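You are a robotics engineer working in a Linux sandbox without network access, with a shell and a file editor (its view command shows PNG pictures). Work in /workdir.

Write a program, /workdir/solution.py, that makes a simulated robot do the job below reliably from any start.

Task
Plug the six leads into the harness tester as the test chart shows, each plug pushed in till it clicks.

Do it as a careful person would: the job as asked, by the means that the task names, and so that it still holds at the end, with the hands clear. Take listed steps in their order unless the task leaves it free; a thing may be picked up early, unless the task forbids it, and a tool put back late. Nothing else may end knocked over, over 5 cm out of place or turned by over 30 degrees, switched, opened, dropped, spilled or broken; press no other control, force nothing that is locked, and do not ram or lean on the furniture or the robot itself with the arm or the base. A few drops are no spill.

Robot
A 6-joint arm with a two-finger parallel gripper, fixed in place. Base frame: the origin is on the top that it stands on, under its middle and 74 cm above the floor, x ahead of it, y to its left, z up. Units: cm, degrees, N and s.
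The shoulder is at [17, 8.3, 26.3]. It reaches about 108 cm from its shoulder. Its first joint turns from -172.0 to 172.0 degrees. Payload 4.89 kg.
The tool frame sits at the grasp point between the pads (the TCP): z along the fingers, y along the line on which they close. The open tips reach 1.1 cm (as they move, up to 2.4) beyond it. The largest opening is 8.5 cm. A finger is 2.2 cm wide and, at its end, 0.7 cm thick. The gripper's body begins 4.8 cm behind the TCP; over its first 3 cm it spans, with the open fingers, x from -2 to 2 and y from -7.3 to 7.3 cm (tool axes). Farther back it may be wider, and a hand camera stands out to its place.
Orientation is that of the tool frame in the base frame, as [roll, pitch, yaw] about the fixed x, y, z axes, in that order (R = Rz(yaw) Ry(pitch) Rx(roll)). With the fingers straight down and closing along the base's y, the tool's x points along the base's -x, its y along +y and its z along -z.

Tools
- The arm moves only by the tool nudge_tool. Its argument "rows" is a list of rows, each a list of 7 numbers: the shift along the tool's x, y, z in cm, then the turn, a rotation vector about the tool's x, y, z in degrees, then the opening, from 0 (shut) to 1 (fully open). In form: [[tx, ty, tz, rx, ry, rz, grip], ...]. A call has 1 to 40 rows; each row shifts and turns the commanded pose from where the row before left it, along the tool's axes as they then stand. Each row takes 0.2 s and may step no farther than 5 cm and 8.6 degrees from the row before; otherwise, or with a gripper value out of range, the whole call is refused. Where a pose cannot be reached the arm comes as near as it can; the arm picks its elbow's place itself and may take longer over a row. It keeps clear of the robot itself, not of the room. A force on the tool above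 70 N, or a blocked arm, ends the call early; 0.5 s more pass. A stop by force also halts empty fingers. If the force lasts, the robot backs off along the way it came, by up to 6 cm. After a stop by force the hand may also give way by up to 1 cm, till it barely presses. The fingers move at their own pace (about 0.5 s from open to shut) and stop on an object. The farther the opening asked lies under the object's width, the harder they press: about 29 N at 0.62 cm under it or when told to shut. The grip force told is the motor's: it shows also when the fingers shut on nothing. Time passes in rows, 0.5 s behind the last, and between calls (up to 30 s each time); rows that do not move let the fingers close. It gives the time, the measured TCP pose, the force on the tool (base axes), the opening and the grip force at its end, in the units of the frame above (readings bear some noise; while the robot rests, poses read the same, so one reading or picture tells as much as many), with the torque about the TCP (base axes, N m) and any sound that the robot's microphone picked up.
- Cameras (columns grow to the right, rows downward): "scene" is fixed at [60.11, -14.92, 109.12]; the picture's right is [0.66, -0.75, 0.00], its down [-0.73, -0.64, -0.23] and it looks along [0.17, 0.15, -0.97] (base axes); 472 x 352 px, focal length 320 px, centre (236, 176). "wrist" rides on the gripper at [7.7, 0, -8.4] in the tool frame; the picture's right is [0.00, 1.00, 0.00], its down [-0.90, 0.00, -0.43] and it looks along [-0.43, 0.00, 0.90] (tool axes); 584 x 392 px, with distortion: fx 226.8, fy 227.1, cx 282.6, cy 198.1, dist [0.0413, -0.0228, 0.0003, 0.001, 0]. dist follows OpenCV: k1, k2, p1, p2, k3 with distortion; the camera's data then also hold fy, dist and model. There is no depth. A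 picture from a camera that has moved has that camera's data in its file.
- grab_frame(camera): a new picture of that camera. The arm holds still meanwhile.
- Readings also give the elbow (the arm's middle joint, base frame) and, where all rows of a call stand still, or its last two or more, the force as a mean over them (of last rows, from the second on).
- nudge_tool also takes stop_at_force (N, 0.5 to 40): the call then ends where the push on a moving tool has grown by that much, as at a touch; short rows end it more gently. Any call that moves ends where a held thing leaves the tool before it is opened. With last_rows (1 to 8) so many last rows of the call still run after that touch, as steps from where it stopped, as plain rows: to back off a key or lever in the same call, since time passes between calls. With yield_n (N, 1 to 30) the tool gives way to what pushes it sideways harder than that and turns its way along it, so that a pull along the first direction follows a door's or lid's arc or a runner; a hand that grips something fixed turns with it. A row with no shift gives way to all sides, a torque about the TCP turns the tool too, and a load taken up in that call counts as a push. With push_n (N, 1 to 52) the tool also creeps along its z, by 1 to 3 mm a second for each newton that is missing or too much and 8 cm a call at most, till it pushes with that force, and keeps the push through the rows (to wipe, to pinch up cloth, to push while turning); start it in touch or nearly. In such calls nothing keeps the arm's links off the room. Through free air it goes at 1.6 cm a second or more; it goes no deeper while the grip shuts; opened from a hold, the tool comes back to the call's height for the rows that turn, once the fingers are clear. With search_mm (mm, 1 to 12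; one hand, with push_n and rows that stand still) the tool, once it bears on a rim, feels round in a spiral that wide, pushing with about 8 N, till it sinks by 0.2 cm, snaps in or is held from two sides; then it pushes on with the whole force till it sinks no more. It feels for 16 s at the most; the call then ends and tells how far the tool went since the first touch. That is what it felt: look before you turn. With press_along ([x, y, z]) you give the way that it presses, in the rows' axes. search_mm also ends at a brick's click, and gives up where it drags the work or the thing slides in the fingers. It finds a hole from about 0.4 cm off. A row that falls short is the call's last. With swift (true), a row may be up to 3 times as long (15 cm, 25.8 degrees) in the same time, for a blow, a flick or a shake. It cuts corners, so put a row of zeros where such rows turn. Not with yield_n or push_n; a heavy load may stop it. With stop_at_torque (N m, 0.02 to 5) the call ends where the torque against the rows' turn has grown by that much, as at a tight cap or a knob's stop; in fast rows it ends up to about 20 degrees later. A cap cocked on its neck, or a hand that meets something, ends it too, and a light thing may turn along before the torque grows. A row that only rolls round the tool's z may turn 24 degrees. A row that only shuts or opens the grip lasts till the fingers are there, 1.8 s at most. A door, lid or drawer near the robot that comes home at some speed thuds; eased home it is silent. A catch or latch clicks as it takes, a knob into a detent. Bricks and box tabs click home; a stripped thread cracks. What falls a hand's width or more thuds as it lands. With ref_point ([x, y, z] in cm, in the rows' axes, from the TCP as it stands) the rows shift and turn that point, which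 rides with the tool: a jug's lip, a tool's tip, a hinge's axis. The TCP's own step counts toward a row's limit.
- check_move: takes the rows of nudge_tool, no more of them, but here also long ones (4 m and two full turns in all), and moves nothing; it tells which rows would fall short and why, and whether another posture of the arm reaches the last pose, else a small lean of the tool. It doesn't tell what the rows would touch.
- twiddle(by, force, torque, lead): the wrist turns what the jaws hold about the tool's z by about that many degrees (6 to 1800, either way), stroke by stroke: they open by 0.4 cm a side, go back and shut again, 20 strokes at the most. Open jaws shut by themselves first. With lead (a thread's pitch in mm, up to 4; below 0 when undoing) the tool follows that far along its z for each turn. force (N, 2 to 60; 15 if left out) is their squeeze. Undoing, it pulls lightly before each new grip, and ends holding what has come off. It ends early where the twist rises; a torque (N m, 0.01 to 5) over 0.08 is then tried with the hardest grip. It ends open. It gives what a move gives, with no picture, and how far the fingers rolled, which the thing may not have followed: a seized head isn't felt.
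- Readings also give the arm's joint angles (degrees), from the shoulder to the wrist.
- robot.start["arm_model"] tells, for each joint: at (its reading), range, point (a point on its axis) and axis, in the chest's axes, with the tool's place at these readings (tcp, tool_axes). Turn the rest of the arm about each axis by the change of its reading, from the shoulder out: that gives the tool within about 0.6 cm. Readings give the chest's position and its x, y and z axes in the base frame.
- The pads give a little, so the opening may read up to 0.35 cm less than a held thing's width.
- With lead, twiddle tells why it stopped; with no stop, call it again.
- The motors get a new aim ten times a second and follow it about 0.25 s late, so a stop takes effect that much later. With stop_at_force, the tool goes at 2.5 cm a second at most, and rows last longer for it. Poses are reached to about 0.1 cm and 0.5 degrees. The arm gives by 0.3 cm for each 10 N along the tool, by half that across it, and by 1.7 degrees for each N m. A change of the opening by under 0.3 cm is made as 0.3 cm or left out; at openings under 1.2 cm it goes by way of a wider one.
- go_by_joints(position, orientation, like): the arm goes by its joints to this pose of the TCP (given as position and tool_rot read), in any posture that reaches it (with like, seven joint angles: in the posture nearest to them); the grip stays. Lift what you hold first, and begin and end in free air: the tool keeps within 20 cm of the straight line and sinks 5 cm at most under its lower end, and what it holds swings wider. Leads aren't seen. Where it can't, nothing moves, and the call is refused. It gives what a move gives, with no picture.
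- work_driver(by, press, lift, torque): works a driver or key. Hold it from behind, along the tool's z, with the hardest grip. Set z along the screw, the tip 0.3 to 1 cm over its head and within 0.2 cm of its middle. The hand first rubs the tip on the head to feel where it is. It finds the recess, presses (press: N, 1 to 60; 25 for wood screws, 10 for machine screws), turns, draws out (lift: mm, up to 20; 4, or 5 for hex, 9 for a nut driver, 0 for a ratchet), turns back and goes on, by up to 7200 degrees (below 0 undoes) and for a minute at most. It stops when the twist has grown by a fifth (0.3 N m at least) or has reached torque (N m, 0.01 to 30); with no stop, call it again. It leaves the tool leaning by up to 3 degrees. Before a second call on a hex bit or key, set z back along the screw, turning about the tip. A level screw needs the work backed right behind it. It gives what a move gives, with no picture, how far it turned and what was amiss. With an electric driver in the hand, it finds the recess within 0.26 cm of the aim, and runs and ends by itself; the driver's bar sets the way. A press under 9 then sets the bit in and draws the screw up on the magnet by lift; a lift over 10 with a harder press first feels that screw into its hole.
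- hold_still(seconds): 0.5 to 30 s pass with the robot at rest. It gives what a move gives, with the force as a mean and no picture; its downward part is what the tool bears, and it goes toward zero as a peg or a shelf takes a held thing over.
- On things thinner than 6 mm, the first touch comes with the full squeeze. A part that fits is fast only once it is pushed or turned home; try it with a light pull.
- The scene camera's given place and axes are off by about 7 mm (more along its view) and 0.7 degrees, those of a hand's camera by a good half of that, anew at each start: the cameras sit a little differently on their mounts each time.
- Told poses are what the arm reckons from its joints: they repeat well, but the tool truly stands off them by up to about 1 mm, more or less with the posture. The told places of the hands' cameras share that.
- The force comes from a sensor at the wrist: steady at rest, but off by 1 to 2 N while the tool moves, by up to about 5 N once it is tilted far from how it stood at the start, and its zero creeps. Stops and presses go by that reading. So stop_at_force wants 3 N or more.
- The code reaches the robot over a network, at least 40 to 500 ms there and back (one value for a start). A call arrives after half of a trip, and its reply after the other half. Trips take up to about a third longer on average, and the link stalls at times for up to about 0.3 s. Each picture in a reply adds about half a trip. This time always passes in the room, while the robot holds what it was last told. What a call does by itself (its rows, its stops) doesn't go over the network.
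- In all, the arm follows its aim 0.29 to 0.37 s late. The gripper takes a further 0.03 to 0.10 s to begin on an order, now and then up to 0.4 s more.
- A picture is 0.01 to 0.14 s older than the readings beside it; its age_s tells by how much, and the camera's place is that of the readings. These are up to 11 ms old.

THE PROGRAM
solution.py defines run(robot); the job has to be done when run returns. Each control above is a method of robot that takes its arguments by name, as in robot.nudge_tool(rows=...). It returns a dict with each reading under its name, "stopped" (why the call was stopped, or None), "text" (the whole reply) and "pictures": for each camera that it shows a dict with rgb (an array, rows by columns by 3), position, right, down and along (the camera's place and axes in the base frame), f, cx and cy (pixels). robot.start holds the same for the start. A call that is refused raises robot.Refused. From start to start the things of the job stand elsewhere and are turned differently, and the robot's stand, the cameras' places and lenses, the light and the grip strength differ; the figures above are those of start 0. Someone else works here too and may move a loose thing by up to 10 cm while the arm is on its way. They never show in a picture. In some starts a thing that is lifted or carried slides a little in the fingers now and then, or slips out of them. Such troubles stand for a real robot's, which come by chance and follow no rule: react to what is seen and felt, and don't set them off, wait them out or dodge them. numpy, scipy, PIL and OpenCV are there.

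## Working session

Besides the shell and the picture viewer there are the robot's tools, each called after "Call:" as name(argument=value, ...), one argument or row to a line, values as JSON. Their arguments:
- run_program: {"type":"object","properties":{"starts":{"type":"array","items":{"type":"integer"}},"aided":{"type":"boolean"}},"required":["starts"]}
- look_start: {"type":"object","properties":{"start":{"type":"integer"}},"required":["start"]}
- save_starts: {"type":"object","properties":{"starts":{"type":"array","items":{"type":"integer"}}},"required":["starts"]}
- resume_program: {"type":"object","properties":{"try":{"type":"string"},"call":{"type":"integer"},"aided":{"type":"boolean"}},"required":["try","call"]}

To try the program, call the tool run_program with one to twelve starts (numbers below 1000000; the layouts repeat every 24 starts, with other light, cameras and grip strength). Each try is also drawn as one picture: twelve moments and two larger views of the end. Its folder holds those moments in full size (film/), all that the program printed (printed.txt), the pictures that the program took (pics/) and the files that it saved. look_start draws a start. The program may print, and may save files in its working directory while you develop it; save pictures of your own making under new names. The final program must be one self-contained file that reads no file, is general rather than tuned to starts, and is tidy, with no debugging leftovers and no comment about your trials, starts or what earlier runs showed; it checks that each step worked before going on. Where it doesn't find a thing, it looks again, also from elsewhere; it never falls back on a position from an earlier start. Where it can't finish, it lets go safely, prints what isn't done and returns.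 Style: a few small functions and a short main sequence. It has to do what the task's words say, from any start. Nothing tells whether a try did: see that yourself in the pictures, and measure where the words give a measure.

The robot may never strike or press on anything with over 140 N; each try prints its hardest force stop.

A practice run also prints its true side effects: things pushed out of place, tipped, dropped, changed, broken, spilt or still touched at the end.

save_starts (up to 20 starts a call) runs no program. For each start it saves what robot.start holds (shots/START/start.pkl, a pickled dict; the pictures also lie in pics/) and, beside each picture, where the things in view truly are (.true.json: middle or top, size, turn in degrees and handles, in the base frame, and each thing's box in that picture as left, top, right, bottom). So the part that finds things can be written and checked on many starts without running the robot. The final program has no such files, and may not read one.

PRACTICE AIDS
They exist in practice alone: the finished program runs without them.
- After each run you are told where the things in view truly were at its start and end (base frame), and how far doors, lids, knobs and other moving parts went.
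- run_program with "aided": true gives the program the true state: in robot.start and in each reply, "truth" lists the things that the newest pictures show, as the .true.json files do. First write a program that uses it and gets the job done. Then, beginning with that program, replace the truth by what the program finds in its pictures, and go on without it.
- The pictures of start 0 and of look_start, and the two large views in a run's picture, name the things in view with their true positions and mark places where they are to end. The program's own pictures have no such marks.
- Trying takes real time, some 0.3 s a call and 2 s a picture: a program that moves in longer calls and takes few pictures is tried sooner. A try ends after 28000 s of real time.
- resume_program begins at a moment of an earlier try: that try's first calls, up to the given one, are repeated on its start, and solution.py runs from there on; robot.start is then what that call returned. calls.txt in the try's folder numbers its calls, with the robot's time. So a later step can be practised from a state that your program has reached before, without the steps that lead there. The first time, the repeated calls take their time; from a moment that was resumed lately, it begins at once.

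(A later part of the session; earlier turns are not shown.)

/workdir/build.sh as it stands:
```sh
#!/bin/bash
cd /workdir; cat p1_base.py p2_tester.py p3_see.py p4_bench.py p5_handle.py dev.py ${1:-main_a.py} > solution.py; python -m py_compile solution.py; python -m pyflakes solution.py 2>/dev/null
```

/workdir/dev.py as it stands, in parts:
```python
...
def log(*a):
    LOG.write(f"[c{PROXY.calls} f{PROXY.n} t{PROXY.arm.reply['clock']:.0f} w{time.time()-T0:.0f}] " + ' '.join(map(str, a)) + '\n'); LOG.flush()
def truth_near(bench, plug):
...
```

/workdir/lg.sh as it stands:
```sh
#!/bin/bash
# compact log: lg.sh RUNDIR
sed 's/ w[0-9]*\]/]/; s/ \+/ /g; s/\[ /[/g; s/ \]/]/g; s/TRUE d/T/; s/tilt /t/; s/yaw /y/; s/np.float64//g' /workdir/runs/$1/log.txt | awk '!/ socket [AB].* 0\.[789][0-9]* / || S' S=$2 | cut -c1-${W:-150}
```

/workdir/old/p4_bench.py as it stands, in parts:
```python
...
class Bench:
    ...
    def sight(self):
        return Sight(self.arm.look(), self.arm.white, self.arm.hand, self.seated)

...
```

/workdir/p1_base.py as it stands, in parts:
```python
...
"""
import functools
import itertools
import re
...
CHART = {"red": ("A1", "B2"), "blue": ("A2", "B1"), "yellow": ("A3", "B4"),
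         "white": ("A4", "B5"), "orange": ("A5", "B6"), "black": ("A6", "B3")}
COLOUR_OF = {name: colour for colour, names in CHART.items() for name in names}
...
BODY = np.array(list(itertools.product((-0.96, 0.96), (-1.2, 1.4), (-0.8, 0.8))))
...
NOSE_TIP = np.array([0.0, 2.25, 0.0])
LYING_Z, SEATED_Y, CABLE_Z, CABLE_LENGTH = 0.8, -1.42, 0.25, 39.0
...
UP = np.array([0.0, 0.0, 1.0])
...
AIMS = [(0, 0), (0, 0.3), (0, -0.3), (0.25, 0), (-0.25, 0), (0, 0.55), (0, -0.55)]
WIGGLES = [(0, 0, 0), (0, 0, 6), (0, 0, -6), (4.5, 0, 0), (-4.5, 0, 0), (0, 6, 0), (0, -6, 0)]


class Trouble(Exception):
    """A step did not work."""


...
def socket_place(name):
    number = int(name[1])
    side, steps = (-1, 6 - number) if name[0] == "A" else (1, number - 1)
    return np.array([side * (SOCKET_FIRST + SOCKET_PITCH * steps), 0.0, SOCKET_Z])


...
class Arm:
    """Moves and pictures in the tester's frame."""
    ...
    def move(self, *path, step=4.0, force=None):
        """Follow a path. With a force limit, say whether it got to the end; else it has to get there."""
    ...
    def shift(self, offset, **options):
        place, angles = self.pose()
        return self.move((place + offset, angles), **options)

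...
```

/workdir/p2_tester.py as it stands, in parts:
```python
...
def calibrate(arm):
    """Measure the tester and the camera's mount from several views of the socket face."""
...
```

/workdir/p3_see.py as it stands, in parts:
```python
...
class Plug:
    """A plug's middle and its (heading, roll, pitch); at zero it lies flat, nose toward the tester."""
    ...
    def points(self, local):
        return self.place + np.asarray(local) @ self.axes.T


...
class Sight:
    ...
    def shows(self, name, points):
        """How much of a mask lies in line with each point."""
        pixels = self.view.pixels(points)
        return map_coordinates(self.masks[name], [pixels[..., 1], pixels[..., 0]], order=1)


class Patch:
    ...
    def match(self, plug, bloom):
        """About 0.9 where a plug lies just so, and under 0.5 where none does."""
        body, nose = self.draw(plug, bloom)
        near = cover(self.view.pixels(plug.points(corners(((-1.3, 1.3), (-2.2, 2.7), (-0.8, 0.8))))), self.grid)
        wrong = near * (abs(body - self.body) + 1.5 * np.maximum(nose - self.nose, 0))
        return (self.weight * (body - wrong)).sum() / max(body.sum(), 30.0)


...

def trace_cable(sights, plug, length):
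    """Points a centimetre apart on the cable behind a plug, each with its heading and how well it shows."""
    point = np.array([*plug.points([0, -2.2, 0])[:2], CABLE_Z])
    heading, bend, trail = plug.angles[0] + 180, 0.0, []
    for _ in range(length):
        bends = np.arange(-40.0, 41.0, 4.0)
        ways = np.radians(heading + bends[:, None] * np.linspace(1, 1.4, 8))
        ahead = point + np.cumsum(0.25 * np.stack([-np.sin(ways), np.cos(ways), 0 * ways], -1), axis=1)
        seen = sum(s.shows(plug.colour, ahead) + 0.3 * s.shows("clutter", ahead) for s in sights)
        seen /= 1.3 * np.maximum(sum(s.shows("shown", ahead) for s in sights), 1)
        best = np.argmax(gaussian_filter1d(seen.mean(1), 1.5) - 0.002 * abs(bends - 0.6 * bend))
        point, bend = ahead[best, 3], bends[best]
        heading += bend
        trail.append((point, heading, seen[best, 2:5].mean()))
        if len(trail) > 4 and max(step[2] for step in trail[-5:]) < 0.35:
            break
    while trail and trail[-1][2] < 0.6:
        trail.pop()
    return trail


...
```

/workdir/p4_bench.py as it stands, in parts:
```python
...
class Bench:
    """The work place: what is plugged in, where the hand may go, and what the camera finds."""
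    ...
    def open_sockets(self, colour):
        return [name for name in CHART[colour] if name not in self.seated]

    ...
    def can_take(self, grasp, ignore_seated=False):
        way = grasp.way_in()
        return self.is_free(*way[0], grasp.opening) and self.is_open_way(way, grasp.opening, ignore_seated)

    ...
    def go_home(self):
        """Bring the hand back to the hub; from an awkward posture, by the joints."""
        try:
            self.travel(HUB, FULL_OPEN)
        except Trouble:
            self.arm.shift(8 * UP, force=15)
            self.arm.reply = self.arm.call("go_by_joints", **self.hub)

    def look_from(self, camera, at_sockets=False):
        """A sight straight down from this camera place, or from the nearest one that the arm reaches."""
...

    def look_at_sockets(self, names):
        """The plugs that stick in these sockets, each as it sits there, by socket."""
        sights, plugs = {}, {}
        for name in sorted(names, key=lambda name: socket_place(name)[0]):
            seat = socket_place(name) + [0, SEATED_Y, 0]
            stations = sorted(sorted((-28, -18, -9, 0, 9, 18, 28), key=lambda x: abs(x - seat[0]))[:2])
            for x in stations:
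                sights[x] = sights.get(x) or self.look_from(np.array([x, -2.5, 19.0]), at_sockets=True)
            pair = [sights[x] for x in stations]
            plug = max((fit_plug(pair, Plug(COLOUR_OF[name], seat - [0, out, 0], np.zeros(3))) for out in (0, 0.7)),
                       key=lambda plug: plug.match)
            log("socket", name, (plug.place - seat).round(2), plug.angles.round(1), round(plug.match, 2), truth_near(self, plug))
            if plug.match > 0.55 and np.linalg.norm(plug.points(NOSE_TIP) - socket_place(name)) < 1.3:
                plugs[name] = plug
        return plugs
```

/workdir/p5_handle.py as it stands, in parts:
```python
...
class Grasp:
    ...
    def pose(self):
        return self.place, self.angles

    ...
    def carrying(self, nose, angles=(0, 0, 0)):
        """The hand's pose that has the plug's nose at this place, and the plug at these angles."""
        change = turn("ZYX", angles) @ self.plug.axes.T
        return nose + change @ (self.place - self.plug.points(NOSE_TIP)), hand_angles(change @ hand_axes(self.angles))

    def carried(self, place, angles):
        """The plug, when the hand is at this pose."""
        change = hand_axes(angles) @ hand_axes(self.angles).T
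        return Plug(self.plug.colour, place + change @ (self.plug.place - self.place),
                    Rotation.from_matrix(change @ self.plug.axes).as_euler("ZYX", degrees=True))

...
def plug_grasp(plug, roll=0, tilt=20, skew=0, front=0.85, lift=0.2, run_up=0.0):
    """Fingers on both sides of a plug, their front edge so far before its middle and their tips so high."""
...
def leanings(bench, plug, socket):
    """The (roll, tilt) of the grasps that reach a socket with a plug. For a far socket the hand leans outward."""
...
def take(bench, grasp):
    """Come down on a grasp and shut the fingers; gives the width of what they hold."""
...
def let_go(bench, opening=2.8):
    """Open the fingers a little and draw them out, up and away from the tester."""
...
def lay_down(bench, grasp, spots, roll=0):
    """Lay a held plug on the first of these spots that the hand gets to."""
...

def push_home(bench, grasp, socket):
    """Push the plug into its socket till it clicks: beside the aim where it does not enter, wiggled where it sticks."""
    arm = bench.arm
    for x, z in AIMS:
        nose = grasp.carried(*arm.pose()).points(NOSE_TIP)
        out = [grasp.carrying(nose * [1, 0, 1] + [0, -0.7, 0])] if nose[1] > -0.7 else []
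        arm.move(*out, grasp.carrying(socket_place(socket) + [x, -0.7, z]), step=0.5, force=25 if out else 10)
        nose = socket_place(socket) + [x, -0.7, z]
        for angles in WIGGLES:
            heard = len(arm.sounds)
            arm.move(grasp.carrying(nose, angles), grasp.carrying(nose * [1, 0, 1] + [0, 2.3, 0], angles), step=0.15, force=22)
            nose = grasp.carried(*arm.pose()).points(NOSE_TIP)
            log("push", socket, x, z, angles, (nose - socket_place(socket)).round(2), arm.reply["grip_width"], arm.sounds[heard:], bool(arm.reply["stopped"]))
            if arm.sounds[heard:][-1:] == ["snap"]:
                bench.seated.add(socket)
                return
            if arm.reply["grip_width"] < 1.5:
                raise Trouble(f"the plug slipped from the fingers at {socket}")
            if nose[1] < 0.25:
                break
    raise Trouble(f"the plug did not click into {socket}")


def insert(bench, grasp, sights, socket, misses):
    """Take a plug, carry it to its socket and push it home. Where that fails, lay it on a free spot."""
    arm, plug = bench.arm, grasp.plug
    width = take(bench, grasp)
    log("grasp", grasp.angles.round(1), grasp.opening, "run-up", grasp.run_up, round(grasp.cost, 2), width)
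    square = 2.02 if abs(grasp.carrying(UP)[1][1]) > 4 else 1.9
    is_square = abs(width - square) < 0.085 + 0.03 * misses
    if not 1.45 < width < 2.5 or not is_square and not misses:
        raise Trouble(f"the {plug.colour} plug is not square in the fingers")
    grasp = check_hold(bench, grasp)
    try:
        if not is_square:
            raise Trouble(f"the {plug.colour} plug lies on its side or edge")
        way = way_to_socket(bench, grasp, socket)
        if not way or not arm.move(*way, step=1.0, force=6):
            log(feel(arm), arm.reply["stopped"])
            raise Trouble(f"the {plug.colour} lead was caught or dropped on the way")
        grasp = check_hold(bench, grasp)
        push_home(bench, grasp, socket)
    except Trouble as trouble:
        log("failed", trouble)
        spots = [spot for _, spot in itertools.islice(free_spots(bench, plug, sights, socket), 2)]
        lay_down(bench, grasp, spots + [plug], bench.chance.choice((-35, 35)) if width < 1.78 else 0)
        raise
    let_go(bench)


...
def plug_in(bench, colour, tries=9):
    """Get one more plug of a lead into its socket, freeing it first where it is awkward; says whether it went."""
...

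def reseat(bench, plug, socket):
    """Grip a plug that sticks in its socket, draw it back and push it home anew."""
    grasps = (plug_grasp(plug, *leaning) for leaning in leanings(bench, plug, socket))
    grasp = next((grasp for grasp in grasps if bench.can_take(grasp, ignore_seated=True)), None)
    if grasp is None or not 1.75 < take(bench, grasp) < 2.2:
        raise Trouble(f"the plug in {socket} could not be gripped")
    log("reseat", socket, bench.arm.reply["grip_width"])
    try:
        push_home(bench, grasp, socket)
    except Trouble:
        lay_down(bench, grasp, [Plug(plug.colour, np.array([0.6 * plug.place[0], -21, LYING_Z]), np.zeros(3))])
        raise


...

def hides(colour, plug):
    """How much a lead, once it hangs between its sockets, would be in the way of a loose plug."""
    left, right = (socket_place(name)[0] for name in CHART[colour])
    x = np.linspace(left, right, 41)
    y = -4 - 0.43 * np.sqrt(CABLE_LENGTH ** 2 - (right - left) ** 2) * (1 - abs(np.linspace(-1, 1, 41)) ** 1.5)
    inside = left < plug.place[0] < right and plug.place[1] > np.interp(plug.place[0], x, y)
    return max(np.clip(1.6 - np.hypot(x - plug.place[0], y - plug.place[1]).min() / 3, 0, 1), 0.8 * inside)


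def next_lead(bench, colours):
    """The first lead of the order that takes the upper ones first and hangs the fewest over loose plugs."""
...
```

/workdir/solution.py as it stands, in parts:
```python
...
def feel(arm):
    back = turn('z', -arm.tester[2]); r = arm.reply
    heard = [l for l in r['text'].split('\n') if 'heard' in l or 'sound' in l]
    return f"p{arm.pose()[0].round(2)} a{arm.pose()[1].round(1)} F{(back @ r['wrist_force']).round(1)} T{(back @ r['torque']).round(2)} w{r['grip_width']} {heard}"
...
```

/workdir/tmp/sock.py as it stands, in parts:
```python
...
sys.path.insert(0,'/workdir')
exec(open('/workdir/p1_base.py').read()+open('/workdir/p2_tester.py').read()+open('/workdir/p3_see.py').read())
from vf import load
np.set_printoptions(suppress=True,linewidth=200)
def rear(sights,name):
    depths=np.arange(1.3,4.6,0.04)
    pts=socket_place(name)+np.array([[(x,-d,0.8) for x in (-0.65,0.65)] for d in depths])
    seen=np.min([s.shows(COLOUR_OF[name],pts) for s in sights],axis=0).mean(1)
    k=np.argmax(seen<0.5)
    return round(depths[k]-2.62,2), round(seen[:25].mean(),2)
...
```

```bash
cd /workdir && python - <<'EOF'
import re
s=open('p4_bench.py').read()
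i=s.index('    def look_at_sockets')
s=s[:i]+'''    def look_at_sockets(self, names):
        """By socket, how far the plug that sticks in it stands out from its seat; empty ones are left out."""
        sights, gaps = {}, {}
        for name in sorted(names, key=lambda name: socket_place(name)[0]):
            stations = sorted(sorted((-28, -18, -9, 0, 9, 18, 28), key=lambda x: abs(x - socket_place(name)[0]))[:2])
            for x in stations:
                sights[x] = sights.get(x) or self.look_from(np.array([x, -2.5, 19.0]), at_sockets=True)
            gap = socket_gap([sights[x] for x in stations], name)
            log("socket", name, gap and round(gap, 2), truth_near(self, Plug(COLOUR_OF[name], socket_place(name) + [0, SEATED_Y, 0], np.zeros(3))))
            if gap is not None:
                gaps[name] = gap
        return gaps

'''
open('p4_bench.py','w').write(s)
s=open('p3_see.py').read()
s=s.replace('''def trace_cable(''','''def socket_gap(sights, socket):
    """How far the rear edge of the plug in a socket lies behind that of a seated one, or None where it is empty."""
    gaps = np.arange(-0.85, 0.86, 0.03)
    top = [[(x, SEATED_Y + BODY[0, 1] - gap, 0.8) for x in (-0.7, -0.55, 0.55, 0.7)] for gap in gaps]
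    seen = np.min([sight.shows(COLOUR_OF[socket], socket_place(socket) + top) for sight in sights], axis=0).mean(1)
    return gaps[0] + 0.03 * seen.sum() / seen[:15].mean() if seen[:15].mean() > 0.45 else None


def trace_cable(''')
open('p3_see.py','w').write(s)

s=open('p5_handle.py').read()
a=s.index('def push_home'); b=s.index('def insert(')
s=s[:a]+'''def press(bench, grasp, socket):
    """Push a held plug on from where it is, and wiggle it where it sticks; says whether it clicked."""
    arm = bench.arm
    for angles in WIGGLES:
        heard, nose = len(arm.sounds), grasp.carried(*arm.pose()).points(NOSE_TIP)
        arm.move(grasp.carrying(nose, angles), grasp.carrying(nose * [1, 0, 1] + [0, 2.3, 0], angles), step=0.15, force=22)
        nose = grasp.carried(*arm.pose()).points(NOSE_TIP)
        log("push", socket, angles, (nose - socket_place(socket)).round(2), arm.reply["grip_width"], arm.sounds[heard:], bool(arm.reply["stopped"]))
        if arm.sounds[heard:][-1:] == ["snap"]:
            bench.seated.add(socket)
            return True
        if arm.reply["grip_width"] < 1.5:
            raise Trouble(f"the plug slipped from the fingers at {socket}")
        if nose[1] < 0.25:
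            break
    return False


def push_home(bench, grasp, socket):
    """Set a held plug before its socket and push it in till it clicks; where it does not enter, aim a little beside."""
    arm = bench.arm
    for x, z in AIMS:
        nose = grasp.carried(*arm.pose()).points(NOSE_TIP)
        out = [grasp.carrying(nose * [1, 0, 1] + [0, -0.7, 0])] if nose[1] > -0.7 else []
        arm.move(*out, grasp.carrying(socket_place(socket) + [x, -0.7, z]), step=0.5, force=25 if out else 10)
        if press(bench, grasp, socket):
            return
    raise Trouble(f"the plug did not click into {socket}")


'''+s[b:]
a=s.index('def reseat'); b=s.index('def hides(')
s=s[:a]+'''def reseat(bench, socket, gap):
    """Grip a plug that sticks in its socket short of its seat, and push it home."""
    plug = Plug(COLOUR_OF[socket], socket_place(socket) + [0, SEATED_Y - gap, 0], np.zeros(3))
    grasps = (plug_grasp(plug, *leaning) for leaning in leanings(bench, plug, socket))
    grasp = next((grasp for grasp in grasps if bench.can_take(grasp, ignore_seated=True)), None)
    if grasp is None or not 1.75 < take(bench, grasp) < 2.2:
        raise Trouble(f"the plug in {socket} could not be gripped")
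    log("reseat", socket, bench.arm.reply["grip_width"])
    try:
        if not press(bench, grasp, socket):
            push_home(bench, grasp, socket)
    except Trouble:
        lay_down(bench, grasp, [Plug(plug.colour, np.array([0.6 * plug.place[0], -21, LYING_Z]), np.zeros(3))])
        raise


def check_sockets(bench, names):
    """Look at some sockets, and seat again the plugs that stick in them short of the click; says whether all was well."""
    gaps = bench.look_at_sockets(names)
    doubtful = [name for name in names if name not in bench.seated or gaps.get(name, np.inf) > 0.26]
    bench.seated -= set(doubtful) - set(gaps)
    for name in [name for name in doubtful if name in gaps]:
        bench.seated.discard(name)
        try:
            reseat(bench, name, gaps[name])
        except Trouble as trouble:
            log("TROUBLE", trouble)
        let_go(bench)
    bench.arm.sounds.clear()
    return not doubtful


'''+s[b:]
open('p5_handle.py','w').write(s)
EOF
sed -i 's/^def rear(sights,name):/def rear(sights,name):\n    g=socket_gap(sights,name); return g and round(g,2)\ndef rear0(sights,name):/' tmp/sock.py
python tmp/sock.py runs/016_start8 runs/016_start10 | sed 's/[()]//g' | cut -c1-200 | sed -n '1,8p;19,28p'
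```

```text
32 [-8.9 -2.7 18.9] A4NoneT[] A5NoneT[] A6NoneT[]
34 [17.9 -2.7 18.9] B4NoneT[] B5NoneT[] B6NoneT[]
111 [-28.1  -2.9  18.7] A10.03T[0.04] A20.07T[0.05] A30.12T[0.05]
112 [-17.9  -2.8  18.9] A20.18T[0.05] A30.1T[0.05] A40.08T[0.06] A50.07T[0.07]
113 [-9.  -2.9 18.9] A40.18T[0.06] A50.05T[0.07] A6-0.03T[0.08]
114 [-0.  -2.7 19. ] B10.07T[0.02] B20.05T[0.09]
115 [ 8.9 -2.7 18.9] B20.07T[0.09] B3-0.0T[] B40.1T[0.04] B50.15T[0.05]
116 [18.  -2.8 18.8] B40.17T[0.04] B50.07T[0.05] B60.05T[0.12]
129 [ 9.  -2.9 19. ] B20.07T[0.09] B3-0.0T[] B40.09T[0.04] B50.21T[0.19]
130 [17.9 -2.7 19. ] B40.1T[0.04] B50.14T[0.19] B60.01T[0.12]
94 [-27.5  -2.   19. ] A10.03T[-0.09] A20.06T[-0.09] A30.13T[-0.09]
95 [-17.4  -2.2  19. ] A20.13T[-0.09] A30.09T[-0.09] A40.08T[-0.1] A50.04T[-0.1]
96 [-8.4 -2.1 19. ] A50.04T[-0.1] A6-0.04T[] B10.23T[-0.1]
97 [ 0.5 -2.2 19.1] B10.04T[-0.1] B20.05T[-0.1] B30.01T[]
98 [ 9.5 -2.1 19.1] B20.04T[-0.1] B3-0.01T[] B40.09T[-0.11] B50.15T[-0.11]
99 [18.5 -2.1 19. ] B40.14T[-0.11] B50.09T[-0.11] B60.09T[-0.11]
101 [-27.4  -2.2  19.1] A10.03T[-0.09] A20.04T[-0.09] A30.1T[-0.09]
102 [-17.5  -2.1  19. ] A20.13T[-0.09] A30.06T[-0.09] A40.06T[-0.1] A50.02T[-0.1]
```

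```bash
cd /workdir && python - <<'EOF'
s=open('p3_see.py').read()
s=s.replace('''    return gaps[0] + 0.03 * seen.sum() / seen[:15].mean() if seen[:15].mean() > 0.45 else None
''','''    body = seen[:15].mean()
    return gaps[15:][np.argmax(np.r_[seen[15:-1], 0] < 0.55 * body)] if body > 0.45 else None
''')
open('p3_see.py','w').write(s)
EOF
python tmp/sock.py runs/016_start8 runs/016_start10 | sed 's/[()]//g; s/T\[[^]]*\]//g' | grep -o '[AB][1-6][-0-9.None]*' | cut -c3- | sort -n | uniq -c
```

```text
      1 -0.07
      5 -0.04
     10 -0.01
      6 None
     18 0.02
     38 0.05
     35 0.08
     12 0.11
      2 0.14
```

```bash
cd /workdir && cat > main_a.py <<'EOF'
# ---------------------------------------------------------------- the job

def plug_all(bench):
    """Go through the leads that are not yet plugged in, one after the other."""
    colours = [colour for colour in CHART if bench.open_sockets(colour)]
    while colours:
        colour = next_lead(bench, colours)
        colours.remove(colour)
        while bench.open_sockets(colour) and plug_in(bench, colour):
            pass


def withdraw(bench):
    """Let go and bring the hand clear of the work."""
    with contextlib.suppress(Trouble):
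        let_go(bench)
    with contextlib.suppress(Trouble):
        bench.go_home()
        bench.arm.shift(10 * UP)


def run(robot):
    arm = Arm(robot)
    try:
        calibrate(arm)
    except Trouble as trouble:
        print(f"Not done: no lead is plugged in, since {trouble}.")
        return
    bench = Bench(arm)
    for _ in range(ROUNDS):
        try:
            plug_all(bench)
            if check_sockets(bench, COLOUR_OF):
                break
        except Trouble as trouble:
            print(f"Trouble: {trouble}.")
            withdraw(bench)
    withdraw(bench)
    left = [f"{colour} in {name}" for name, colour in COLOUR_OF.items() if name not in bench.seated]
    log("SEATED", len(bench.seated), left)
    print(f"Not done: {', '.join(left)}." if left else "All twelve plugs have clicked in and sit as the chart shows.")
EOF
python - <<'EOF'
s=open('/workdir/p1_base.py').read()
s=s.replace("import functools\n","import contextlib\nimport functools\n")
s=s.replace("\n\nclass Trouble","ROUNDS = 4\n\n\nclass Trouble",1).replace("(0, -6, 0)]\nROUNDS","(0, -6, 0)]\nROUNDS")
open('/workdir/p1_base.py','w').write(s)
s=open('/workdir/p5_handle.py').read()
s=s.replace('''            log("TROUBLE", trouble)
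''','''            log("TROUBLE", trouble)
            print(f"Trouble: {trouble}.")
''')
open('/workdir/p5_handle.py','w').write(s)
EOF
sed -n 44,56p p1_base.py
cat > final.sh <<'EOF'
#!/bin/bash
# tidy build without logging -> solution.py
cd /workdir; for f in p1_base.py p2_tester.py p3_see.py p4_bench.py p5_handle.py main_a.py; do python - $f <<'PY'
import sys,re
s=''.join(l for l in open(sys.argv[1]) if not re.match(r'\s*log\(',l))
print(s.strip('\n')+'\n\n')
PY
done | python -c "import sys;print(sys.stdin.read().rstrip('\n'))" > solution.py; python -m py_compile solution.py; python -m pyflakes solution.py 2>/dev/null; grep -n 'log(\|truth\|feel(' solution.py
EOF
chmod +x final.sh
cat > sm.sh <<'EOF'
#!/bin/bash
# only the unusual lines of runs
for r in "$@"; do echo "== $r"; ./lg.sh $r 1 | python -c "
import sys,re
for l in sys.stdin:
    l=l.rstrip()
    if re.search(r'\] (hold|grasp|\{)',l): continue
    m=re.search(r' plug \w+ [AB]\d \[.*\] \[.*\] ([\d.]+) ([\d.]+|None) ',l+' ')
    if m and m[2]!='None' and float(m[2])<0.6 and float(m[1])>0.65: continue
    if ' push ' in l and \"['snap']\" in l: print('.'+l.split()[4],end=' '); continue
    m=re.search(r' socket [AB]\d (\S+)',l)
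    if m and (m[1]=='None' or float(m[1])<0.18): continue
    print(l[:int('${W:-125}')])
"; done
EOF
chmod +x sm.sh; ./build.sh
```

```text
HUB = (np.array([0.0, -20.0, 14.0]), np.array([0.0, 0.0, 25.0]))
SURVEY = [(0, -19, 28), (-23, -19, 28), (23, -19, 28), (12, -27, 28), (-12, -27, 28), (-36, -10, 28), (36, -10, 28),
          (-12, -8, 22), (12, -8, 22)]

# Where a plug does not go in: offsets of its nose (x, z), and turns about its nose (heading, roll, pitch).
AIMS = [(0, 0), (0, 0.3), (0, -0.3), (0.25, 0), (-0.25, 0), (0, 0.55), (0, -0.55)]
WIGGLES = [(0, 0, 0), (0, 0, 6), (0, 0, -6), (4.5, 0, 0), (-4.5, 0, 0), (0, 6, 0), (0, -6, 0)]
ROUNDS = 4


class Trouble(Exception):
    """A step did not work."""
```

Call:
run_program(
  starts=[19,1,2,3],
  aided=true,
)

```text
start 19: the program ran to its end; ended at 849 s after 384 calls; force stops 0; side effects: none; picture: runs/017_start19/film.png
truly, at the start (base frame, cm): red lead middle [30.4, 59.6, 0.3]; red plug middle [18.9, 55.0, 0.8], turned 99.0 degrees; red plug middle [18.0, 60.5, 0.8], turned 99.0 degrees; blue lead middle [41.7, 16.7, 0.4]; blue plug middle [29.4, 17.7, 0.8], turned 72.0 degrees; blue plug middle [31.0, 23.1, 0.9], turned 72.0 degrees; yellow lead middle [34.8, 88.2, 0.3]; yellow plug middle [24.4, 81.4, 0.8], turned 110.0 degrees; yellow plug middle [22.5, 86.7, 0.8], turned 110.0 degrees; white lead middle [29.9, 23.0, 0.3]; white plug middle [17.6, 21.7, 0.8], turned 83.0 degrees; white plug middle [18.3, 27.2, 0.8], turned 83.0 degrees; orange lead middle [40.0, 47.7, 0.3]; orange plug middle [27.9, 45.1, 0.8], turned 89.0 degrees; orange plug middle [28.0, 50.7, 0.8], turned 89.0 degrees; black lead middle [34.0, 67.7, 0.3]
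truly, at the end (base frame, cm): red lead middle [25.1, 42.7, 2.5]; red plug middle [16.9, 26.6, 4.6], turned 92.0 degrees; red plug middle [16.9, 58.7, 4.6], turned 89.0 degrees; blue lead middle [27.3, 42.7, 2.6]; blue plug middle [16.9, 30.7, 4.6], turned 90.0 degrees; blue plug middle [16.9, 54.5, 4.6], turned 90.0 degrees; yellow lead middle [25.4, 50.9, 3.6]; yellow plug middle [16.9, 34.9, 4.6], turned 90.0 degrees; yellow plug middle [16.9, 67.1, 4.7], turned 90.0 degrees; white lead middle [25.4, 55.2, 3.7]; white plug middle [16.9, 39.1, 4.7], turned 90.0 degrees; white plug middle [16.9, 71.3, 4.6], turned 90.0 degrees; orange lead middle [25.0, 59.1, 3.0]; orange plug middle [16.9, 43.3, 4.6], turned 90.0 degrees; orange plug middle [16.9, 75.5, 4.6], turned 90.0 degrees; black lead middle [28.4, 55.6, 2.3]
Trouble: the orange lead was caught or dropped on the way.
All twelve plugs have clicked in and sit as the chart shows.

start 1: the program ran to its end; ended at 948 s after 480 calls; force stops 0; side effects: none; picture: runs/017_start1/film.png
truly, at the start (base frame, cm): red lead middle [82.9, -1.9, 0.3]; red plug middle [78.8, 9.8, 0.8], turned 6.0 degrees; red plug middle [84.4, 10.4, 0.8], turned 6.0 degrees; blue lead middle [47.2, 5.0, 0.3]; blue plug middle [39.4, 14.5, 0.8], turned 26.0 degrees; blue plug middle [44.4, 17.0, 0.8], turned 26.0 degrees; yellow lead middle [96.7, -7.7, 0.3]; yellow plug middle [94.4, 4.5, 0.8], turned -3.0 degrees; yellow plug middle [100.0, 4.2, 0.8], turned -3.0 degrees; white lead middle [60.1, -5.9, 0.3]; white plug middle [57.5, 6.2, 0.8], turned -1.0 degrees; white plug middle [63.1, 6.1, 0.8], turned -1.0 degrees; orange lead middle [75.4, 5.0, 0.3]; orange plug middle [73.3, 15.5, 0.8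], turned 18.0 degrees; orange plug middle [78.6, 17.1, 0.8], turned 18.0 degrees; black lead middle [87.1, -9.2, 0.4]
truly, at the end (base frame, cm): red lead middle [67.9, 10.0, 2.2]; red plug middle [51.5, 18.1, 4.6], turned 1.0 degrees; red plug middle [83.7, 18.1, 4.6], turned 0.0 degrees; blue lead middle [67.5, 7.6, 3.1]; blue plug middle [55.7, 18.1, 4.5], turned 0.0 degrees; blue plug middle [79.5, 18.1, 4.6], turned 1.0 degrees; yellow lead middle [76.0, 9.9, 2.6]; yellow plug middle [59.9, 18.1, 4.6], turned 0.0 degrees; yellow plug middle [92.1, 18.1, 4.6], turned 0.0 degrees; white lead middle [79.9, 9.8, 2.8]; white plug middle [64.1, 18.1, 4.6], turned 0.0 degrees; white plug middle [96.3, 18.1, 4.6], turned 0.0 degrees; orange lead middle [83.5, 11.3, 2.5]; orange plug middle [68.3, 18.1, 4.6], turned 0.0 degrees; orange plug middle [100.5, 18.1, 4.6], turned 0.0 degrees; black lead middle [78.6, 8.3, 3.7]
Trouble: the orange plug is not square in the fingers.
Trouble: the orange plug lies on its side or edge.
Trouble: the orange plug lies on its side or edge.
Trouble: the orange plug is not square in the fingers.
Trouble: the plug did not click into B6.
All twelve plugs have clicked in and sit as the chart shows.

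start 2: the program ran to its end; ended at 2936 s after 1511 calls; force stops 0; side effects: none; picture: runs/017_start2/film.png
truly, at the start (base frame, cm): red lead middle [83.2, 3.5, 0.3]; red plug middle [80.1, 15.5, 0.8], turned 1.0 degrees; red plug middle [85.7, 15.7, 0.8], turned 1.0 degrees; blue lead middle [35.6, 2.6, 0.3]; blue plug middle [39.5, 14.4, 0.8], turned -31.0 degrees; blue plug middle [44.3, 11.5, 0.8], turned -31.0 degrees; yellow lead middle [97.0, -11.2, 0.3]; yellow plug middle [94.9, 1.0, 0.8], turned -3.0 degrees; yellow plug middle [100.5, 0.7, 0.8], turned -3.0 degrees; white lead middle [65.4, -7.1, 0.5]; white plug middle [57.6, 2.6, 0.8], turned 27.0 degrees; white plug middle [62.8, 5.1, 0.8], turned 25.0 degrees; orange lead middle [65.2, -3.7, 0.4]; orange plug middle [70.4, 7.5, 0.8], turned -37.0 degrees; orange plug middle [74.9, 4.1, 0.8], turned -37.0 degrees; black lead middle [97.7, 2.7, 0.4]
truly, at the end (base frame, cm): red lead middle [74.3, 9.0, 1.9]; red plug middle [58.6, 17.7, 1.0], turned 56.0 degrees; red plug middle [83.7, 18.1, 4.6], turned 0.0 degrees; blue lead middle [68.0, 7.7, 2.6]; blue plug middle [55.7, 18.1, 4.6], turned 0.0 degrees; blue plug middle [79.5, 18.1, 4.6], turned 0.0 degrees; yellow lead middle [77.2, 11.2, 3.3]; yellow plug middle [59.9, 18.1, 4.6], turned 1.0 degrees; yellow plug middle [92.1, 18.1, 4.6], turned 0.0 degrees; white lead middle [80.4, 10.5, 2.4]; white plug middle [64.1, 18.1, 4.6], turned 1.0 degrees; white plug middle [96.3, 18.1, 4.6], turned 180.0 degrees; orange lead middle [84.6, 10.3, 2.2]; orange plug middle [68.3, 18.1, 4.6], turned 1.0 degrees; orange plug middle [100.5, 18.1, 4.6], turned -1.0 degrees; black lead middle [77.3, 11.2, 3.3]
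Trouble: the plug did not click into B6.
Trouble: the plug did not click into B6.
Trouble: the plug did not click into B6.
Trouble: the orange lead was caught or dropped on the way.
Trouble: the orange cable was not pinched alone.
Trouble: the orange lead was caught or dropped on the way.
Trouble: the plug did not click into B6.
Trouble: the white plug is not square in the fingers.
Trouble: the white plug lies on its side or edge.
Trouble: the white cable was not pinched alone.
Trouble: the red plug is no longer there.
Trouble: the red plug is no longer there.
Trouble: the red plug is no longer there.
Trouble: the red plug is no longer there.
Trouble: the red plug is no longer there.
Trouble: the red plug is no longer there.
Trouble: the red plug is no longer there.
Trouble: the red plug is no longer there.
Trouble: the red plug is no longer there.
Trouble: the red plug is no longer there.
Trouble: the red plug is no longer there.
Trouble: the red plug is no longer there.
Not done: red in A1.

start 3: the program ran to its end; ended at 1236 s after 622 calls; force stops 0; side effects: none; picture: runs/017_start3/film.png
truly, at the start (base frame, cm): red lead middle [78.2, -2.7, 0.3]; red plug middle [76.8, 9.6, 0.8], turned -6.0 degrees; red plug middle [82.4, 8.9, 0.8], turned -6.0 degrees; blue lead middle [37.7, 8.5, 0.3]; blue plug middle [36.4, 20.8, 0.8], turned -7.0 degrees; blue plug middle [41.9, 20.2, 0.8], turned -7.0 degrees; yellow lead middle [102.8, -7.0, 0.3]; yellow plug middle [102.0, 5.4, 0.8], turned -9.0 degrees; yellow plug middle [107.5, 4.5, 0.8], turned -9.0 degrees; white lead middle [54.6, -6.7, 0.3]; white plug middle [55.4, 5.7, 0.8], turned -17.0 degrees; white plug middle [60.7, 4.1, 0.8], turned -17.0 degrees; orange lead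 middle [71.8, 4.3, 0.3]; orange plug middle [70.7, 16.7, 0.8], turned -8.0 degrees; orange plug middle [76.2, 15.9, 0.8], turned -8.0 degrees; black lead middle [96.5, 0.3, 0.3]
truly, at the end (base frame, cm): red lead middle [68.6, 10.0, 2.7]; red plug middle [51.5, 18.1, 4.6], turned 0.0 degrees; red plug middle [83.7, 18.1, 4.6], turned 0.0 degrees; blue lead middle [67.5, 7.7, 2.4]; blue plug middle [55.7, 18.1, 4.5], turned 0.0 degrees; blue plug middle [79.5, 18.1, 4.6], turned 0.0 degrees; yellow lead middle [76.0, 9.7, 3.0]; yellow plug middle [59.9, 18.1, 4.6], turned 0.0 degrees; yellow plug middle [92.1, 18.0, 4.7], turned -1.0 degrees; white lead middle [80.2, 9.8, 3.1]; white plug middle [64.1, 18.1, 4.6], turned 0.0 degrees; white plug middle [96.3, 18.1, 4.6], turned 0.0 degrees; orange lead middle [84.4, 10.1, 2.5]; orange plug middle [68.3, 18.1, 4.6], turned 1.0 degrees; orange plug middle [100.5, 18.0, 4.7], turned 0.0 degrees; black lead middle [76.5, 8.4, 2.0]
Trouble: the orange plug is not square in the fingers.
Trouble: the orange plug lies on its side or edge.
Trouble: the yellow plug is not in its place between the fingers.
Trouble: the white plug is not in its place between the fingers.
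Trouble: the blue lead was caught or dropped on the way.
Trouble: the blue plug is not square in the fingers.
Trouble: the plug did not click into B1.
All twelve plugs have clicked in and sit as the chart shows.
```

```bash
cd /workdir; ./sm.sh 017_start19 017_start1 017_start3
```

```text
== 017_start19
.A1 [c51 f18 t97] plug red B2 [2.33 -13.6 0.8] [-64.1 0. 0.] 0.82 0.73 T[0.07 -0.06 0.1] y-63 t84 z [-0.1, 2.0]
[c55 f20 t102] pull red 0.52 0.13 [-3.4 -16.2 2.5] [-68. 0. 5.] lift 0.7 to [4.5 -18.1 0.8] [-84. 0. 0.]
[c60 f20 t115] pinch 0.33
.B2 .A6 .B3 [c139 f45 t290] p[11.43 -16.05 9.97] a[-1.8 -0.1 41.6] F[-0.6 1.6 -2.4] T[0.14 0.1 0.12] w1.92 [] stopped in row 22: the forc
[c139 f45 t290] failed the orange lead was caught or dropped on the way
[c139 f45 t290] lay down [4.6 -12. 0.8] [-23. 0. 0.] 0
[c141 f45 t298] TROUBLE the orange lead was caught or dropped on the way
.B6 [c176 f57 t366] plug orange A5 [-6.04 -12.11 0.8] [24.5 0. 0.] 0.74 0.75 T[0.04 -0.05 0.] y25 t90 z [0.0, 1.6]
[c180 f59 t371] pull orange 0.42 0.17 [-4. -15.9 2.5] [33. 0. 5.] lift 4.0 to [-6.2 -17.7 0.8] [35. 0. 0.]
[c184 f59 t382] pinch 0.33
.A5 [c226 f72 t491] push B1 (0, 0, 0) [0.02 0.48 0.03] 1.89 [] True
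.B1 .A2 .A3 [c287 f90 t644] push B4 (0, 0, 0) [-0.03 0.04 0.02] 1.89 [] True
.B4 [c321 f105 t701] plug white B5 [-23.67 -2.58 0.8] [4.7 0. 0.] 0.44 None T[-0.02 0.24 0.] y6 t90 z [0.0, 1.6]
[c325 f107 t707] pull white 0.42 0.15 [-22.3 -11.8 2.5] [13. 0. 5.] lift 0.7 to [-22.9 -12.5 0.8] [5. 0. 0.]
[c329 f107 t718] pinch 0.33
.B5 .A4 [c375 f121 t836] socket A6 0.23
[c384 f124 t849] SEATED 12 []
== 017_start1
.A1 .B2 [c74 f26 t135] plug orange B6 [2.34 -2.67 0.8] [1.1 0. 0.] 0.86 0.71 T[-0.1 -0.04 -0.] y1 t90 z [0.0, 1.6]
[c78 f28 t139] pull orange 0.74 0.34 [-0.4 -7.6 2.5] [-59. 0. 5.] lift 4.0 to [10. -12.5 0.8] [-27. 0. 0.]
[c82 f28 t150] pinch 0.36
[c100 f33 t185] TROUBLE the orange plug is not square in the fingers
[c122 f41 t213] failed the orange plug lies on its side or edge
[c122 f41 t213] lay down [3. -16.3 0.8] [-12. 0. 0.] 0
[c124 f41 t224] TROUBLE the orange plug lies on its side or edge
[c152 f52 t258] failed the orange plug lies on its side or edge
[c152 f52 t258] lay down [7.2 -13.3 0.8] [-23. 0. 0.] 0
[c154 f52 t267] TROUBLE the orange plug lies on its side or edge
.A5 [c197 f66 t342] TROUBLE the orange plug is not square in the fingers
[c220 f73 t388] push B6 (0, 0, 0) [-0.1 0.02 -0.09] 1.93 [] True
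[c222 f73 t393] push B6 (0, 0, 0) [0.08 -0.16 0.33] 1.93 [] True
[c224 f73 t398] push B6 (0, 0, 0) [-0. -0.14 -0.29] 1.93 [] True
[c226 f73 t402] push B6 (0, 0, 0) [0.26 -0.14 -0.03] 1.93 [] True
[c228 f73 t408] push B6 (0, 0, 0) [-0.1 0.01 -0.04] 1.93 [] True
[c230 f73 t412] push B6 (0, 0, 0) [-0.07 -0.14 0.56] 1.93 [] True
[c232 f73 t418] push B6 (0, 0, 0) [-0.07 -0.12 -0.63] 1.93 [] True
[c232 f73 t418] failed the plug did not click into B6
[c233 f73 t420] lay down [3.8 -13.1 0.8] [-18. 0. 0.] 0
[c235 f73 t435] TROUBLE the plug did not click into B6
[c252 f80 t455] pull orange 0.42 0.23 [2.2 -16.9 2.5] [93. 0. 5.] lift 4.0 to [7.4 -14.9 0.8] [-5. 0. 0.]
[c256 f80 t468] pinch 0.32
.B6 [c297 f93 t560] push A6 (0, 0, 0) [0.02 0.38 0.16] 1.93 [] True
.A6 .B3 .A3 [c356 f111 t693] push B4 (0, 0, 0) [0.01 -0.09 -0.01] 1.87 [] True
[c358 f111 t698] push B4 (0, 0, 0) [0. -0.11 0.32] 1.87 [] True
.B4 [c374 f117 t722] plug white B5 [-16.38 -13.56 0.8] [13.9 0. 0.] 0.74 0.99 T[-0.08 -0.04 -0.] y13 t90 z [0.0, 1.6]
[c378 f119 t727] pull white 0.17 0.04 [-15.2 -18.7 2.5] [14. 0. 5.] lift 0.7 to [-12.7 -17.8 0.8] [4. 0. 0.]
[c382 f119 t737] pinch 0.36
.B5 .A4 .B1 .A2 [c480 f150 t948] SEATED 12 []
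== 017_start3
.A1 .B2 .A6 .B3 [c116 f39 t226] plug orange B6 [0.17 -3.73 0.8] [-13.5 0. 0.] 0.86 None T[-0.01 0.01 0.] y-13 t90 z [0.0, 1.6]
[c120 f41 t231] pull orange 0.7 0.25 [-0.7 -7.5 2.7] [-14. 0. 25.] lift 4.0 to [-2.8 -15.9 0.8] [-14. 0. 0.]
[c124 f41 t240] pinch 0.36
[c125 f41 t246] pull stopped p[-2.08 -13.43 6.78] a[-13.6 0.1 24.9] F[0.5 0.7 -0.3] T[0.01 0.09 0.06] w0.36 []
[c129 f41 t253] ['heard: pop']
[c138 f44 t267] TROUBLE the orange plug is not square in the fingers
[c160 f52 t296] failed the orange plug lies on its side or edge
[c160 f52 t296] lay down [-6.3 -9.5 0.8] [2. 0. 0.] 0
[c162 f52 t306] TROUBLE the orange plug lies on its side or edge
.B6 .A5 .A3 [c244 f78 t484] TROUBLE the yellow plug is not in its place between the fingers
.B4 .B5 [c305 f97 t619] TROUBLE the white plug is not in its place between the fingers
.A4 [c348 f111 t706] p[-29.12 -3.34 9.8] a[-5.4 0.3 42.2] F[0.3 -0.8 -0.1] T[0.08 0.17 0.21] w1.88 [] stopped in row 15: the forc
[c348 f111 t706] failed the blue lead was caught or dropped on the way
[c349 f111 t708] lay down [-35.6 -11.8 0.8] [-7. 0. 0.] 0
[c351 f111 t717] TROUBLE the blue lead was caught or dropped on the way
[c378 f120 t779] push B1 (0, 0, 0) [0.03 -0.21 0.03] 1.88 [] True
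[c380 f120 t783] push B1 (0, 0, 0) [-0.02 -0.22 0.29] 1.88 [] True
.B1 .A2 [c411 f130 t837] socket B2 0.35 T[-0.24 -0.3 0.05] y-4 t88 z [3.8, 5.5]
[c413 f131 t838] socket B4 0.2 T[-0.04 -0.1 0.05] y-1 t88 z [3.8, 5.6]
[c419 f132 t847] reseat B2 1.91
[c420 f132 t850] push B2 (0, 0, 0) [-0.05 0.66 -0.06] 1.91 [] True
[c421 f132 t853] push B2 (0, 0, 6) [-0.05 0.61 -0.03] 1.91 [] True
[c422 f132 t857] push B2 (0, 0, -6) [-0.04 0.62 -0.07] 1.91 [] True
[c423 f132 t860] push B2 (4.5, 0, 0) [-0.08 0.58 -0.04] 1.88 [] True
[c424 f132 t863] push B2 (-4.5, 0, 0) [-0.04 0.61 -0.04] 1.91 [] True
[c425 f132 t866] push B2 (0, 6, 0) [-0.04 0.67 -0.07] 1.88 [] True
[c426 f132 t868] push B2 (0, -6, 0) [-0.05 0.67 -0.06] 1.88 [] True
[c427 f132 t868] ['heard: pop']
.B2 [c442 f138 t896] plug red A1 [-11.92 -9.98 0.8] [35.1 0. 0.] 0.67 0.74 T[-0.02 -0.05 0.] y35 t90 z [0.0, 1.6]
[c446 f140 t901] pull red 0.58 0.15 [-9.3 -13.4 2.5] [43. 0. 5.] lift 0.7 to [-13.7 -20.4 0.8] [63. 0. 0.]
[c450 f140 t911] pinch 0.33
[c451 f140 t915] pull stopped p[-9.48 -17.52 3.23] a[56.8 0. 5.3] F[0.6 1. 0.1] T[-0.02 0.1 0.02] w0.33 []
[c455 f140 t920] ['heard: pop']
.A1 [c475 f147 t962] socket A2 0.53 T[0.16 -0.51 -0.15] y5 t92 z [3.7, 5.4]
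[c483 f151 t969] socket B4 0.2 T[-0.04 -0.1 0.05] y-1 t88 z [3.8, 5.6]
[c489 f152 t980] reseat A2 1.91
[c490 f152 t984] push A2 (0, 0, 0) [-0.07 0.79 0.01] 1.91 [] True
[c491 f152 t986] push A2 (0, 0, 6) [-0.06 0.7 0.06] 1.91 [] True
[c492 f152 t990] push A2 (0, 0, -6) [-0.08 0.8 -0.02] 1.91 [] True
[c493 f152 t992] push A2 (4.5, 0, 0) [-0.1 0.71 0.03] 1.88 [] True
[c494 f152 t995] push A2 (-4.5, 0, 0) [-0.06 0.71 0.02] 1.88 [] True
[c495 f152 t998] push A2 (0, 6, 0) [-0.05 0.78 0.03] 1.88 [] True
[c496 f152 t1000] push A2 (0, -6, 0) [-0.07 0.77 0.02] 1.88 [] True
[c497 f152 t1000] ['heard: pop']
.A2 [c526 f165 t1042] plug blue B1 [-0.77 -7.25 1.81] [-44.4 0. -24.6] 0.92 1.47 T[-0.08 0.03 -0.11] y-45 t62 z [-0.2, 3.6]
[c534 f167 t1057] TROUBLE the blue plug is not square in the fingers
[c547 f172 t1073] plug blue B1 [-0.22 -7. 1.58] [-45.8 0. -21.3] 0.91 1.47 T[-0.03 -0.02 -0.18] y-46 t65 z [-0.3, 3.2]
[c560 f176 t1102] push B1 (0, 0, 0) [-0. 0.15 0.13] 1.91 [] True
[c562 f176 t1107] push B1 (0, 0, 0) [-0. 0.35 0.18] 1.91 [] True
[c563 f176 t1110] push B1 (0, 0, 6) [0.02 0.36 0.18] 1.91 [] True
[c564 f176 t1114] push B1 (0, 0, -6) [-0.04 0.35 0.16] 1.91 [] True
[c565 f176 t1117] push B1 (4.5, 0, 0) [-0.01 0.38 0.19] 1.91 [] True
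[c566 f176 t1120] push B1 (-4.5, 0, 0) [0.05 0.43 0.18] 1.91 [] True
[c567 f176 t1123] push B1 (0, 6, 0) [-0.11 0.46 0.15] 1.91 [] True
[c568 f176 t1126] push B1 (0, -6, 0) [0. 0.46 0.14] 1.91 [] True
[c570 f176 t1131] push B1 (0, 0, 0) [0.13 0.01 -0.25] 1.91 [] True
[c572 f176 t1136] push B1 (0, 0, 0) [0.2 0.01 -0.03] 1.91 [] True
[c574 f176 t1140] push B1 (0, 0, 0) [-0.18 0.08 0.04] 1.91 [] True
[c576 f176 t1145] push B1 (0, 0, 0) [-0.02 0.02 0.51] 1.91 [] True
[c578 f176 t1151] push B1 (0, 0, 0) [-0.01 0.02 -0.57] 1.91 [] True
[c578 f176 t1151] failed the plug did not click into B1
[c579 f176 t1153] lay down [-12.7 -15.7 0.8] [-36. 0. 0.] 0
[c581 f176 t1167] TROUBLE the plug did not click into B1
.B1 [c622 f190 t1236] SEATED 12 []
```

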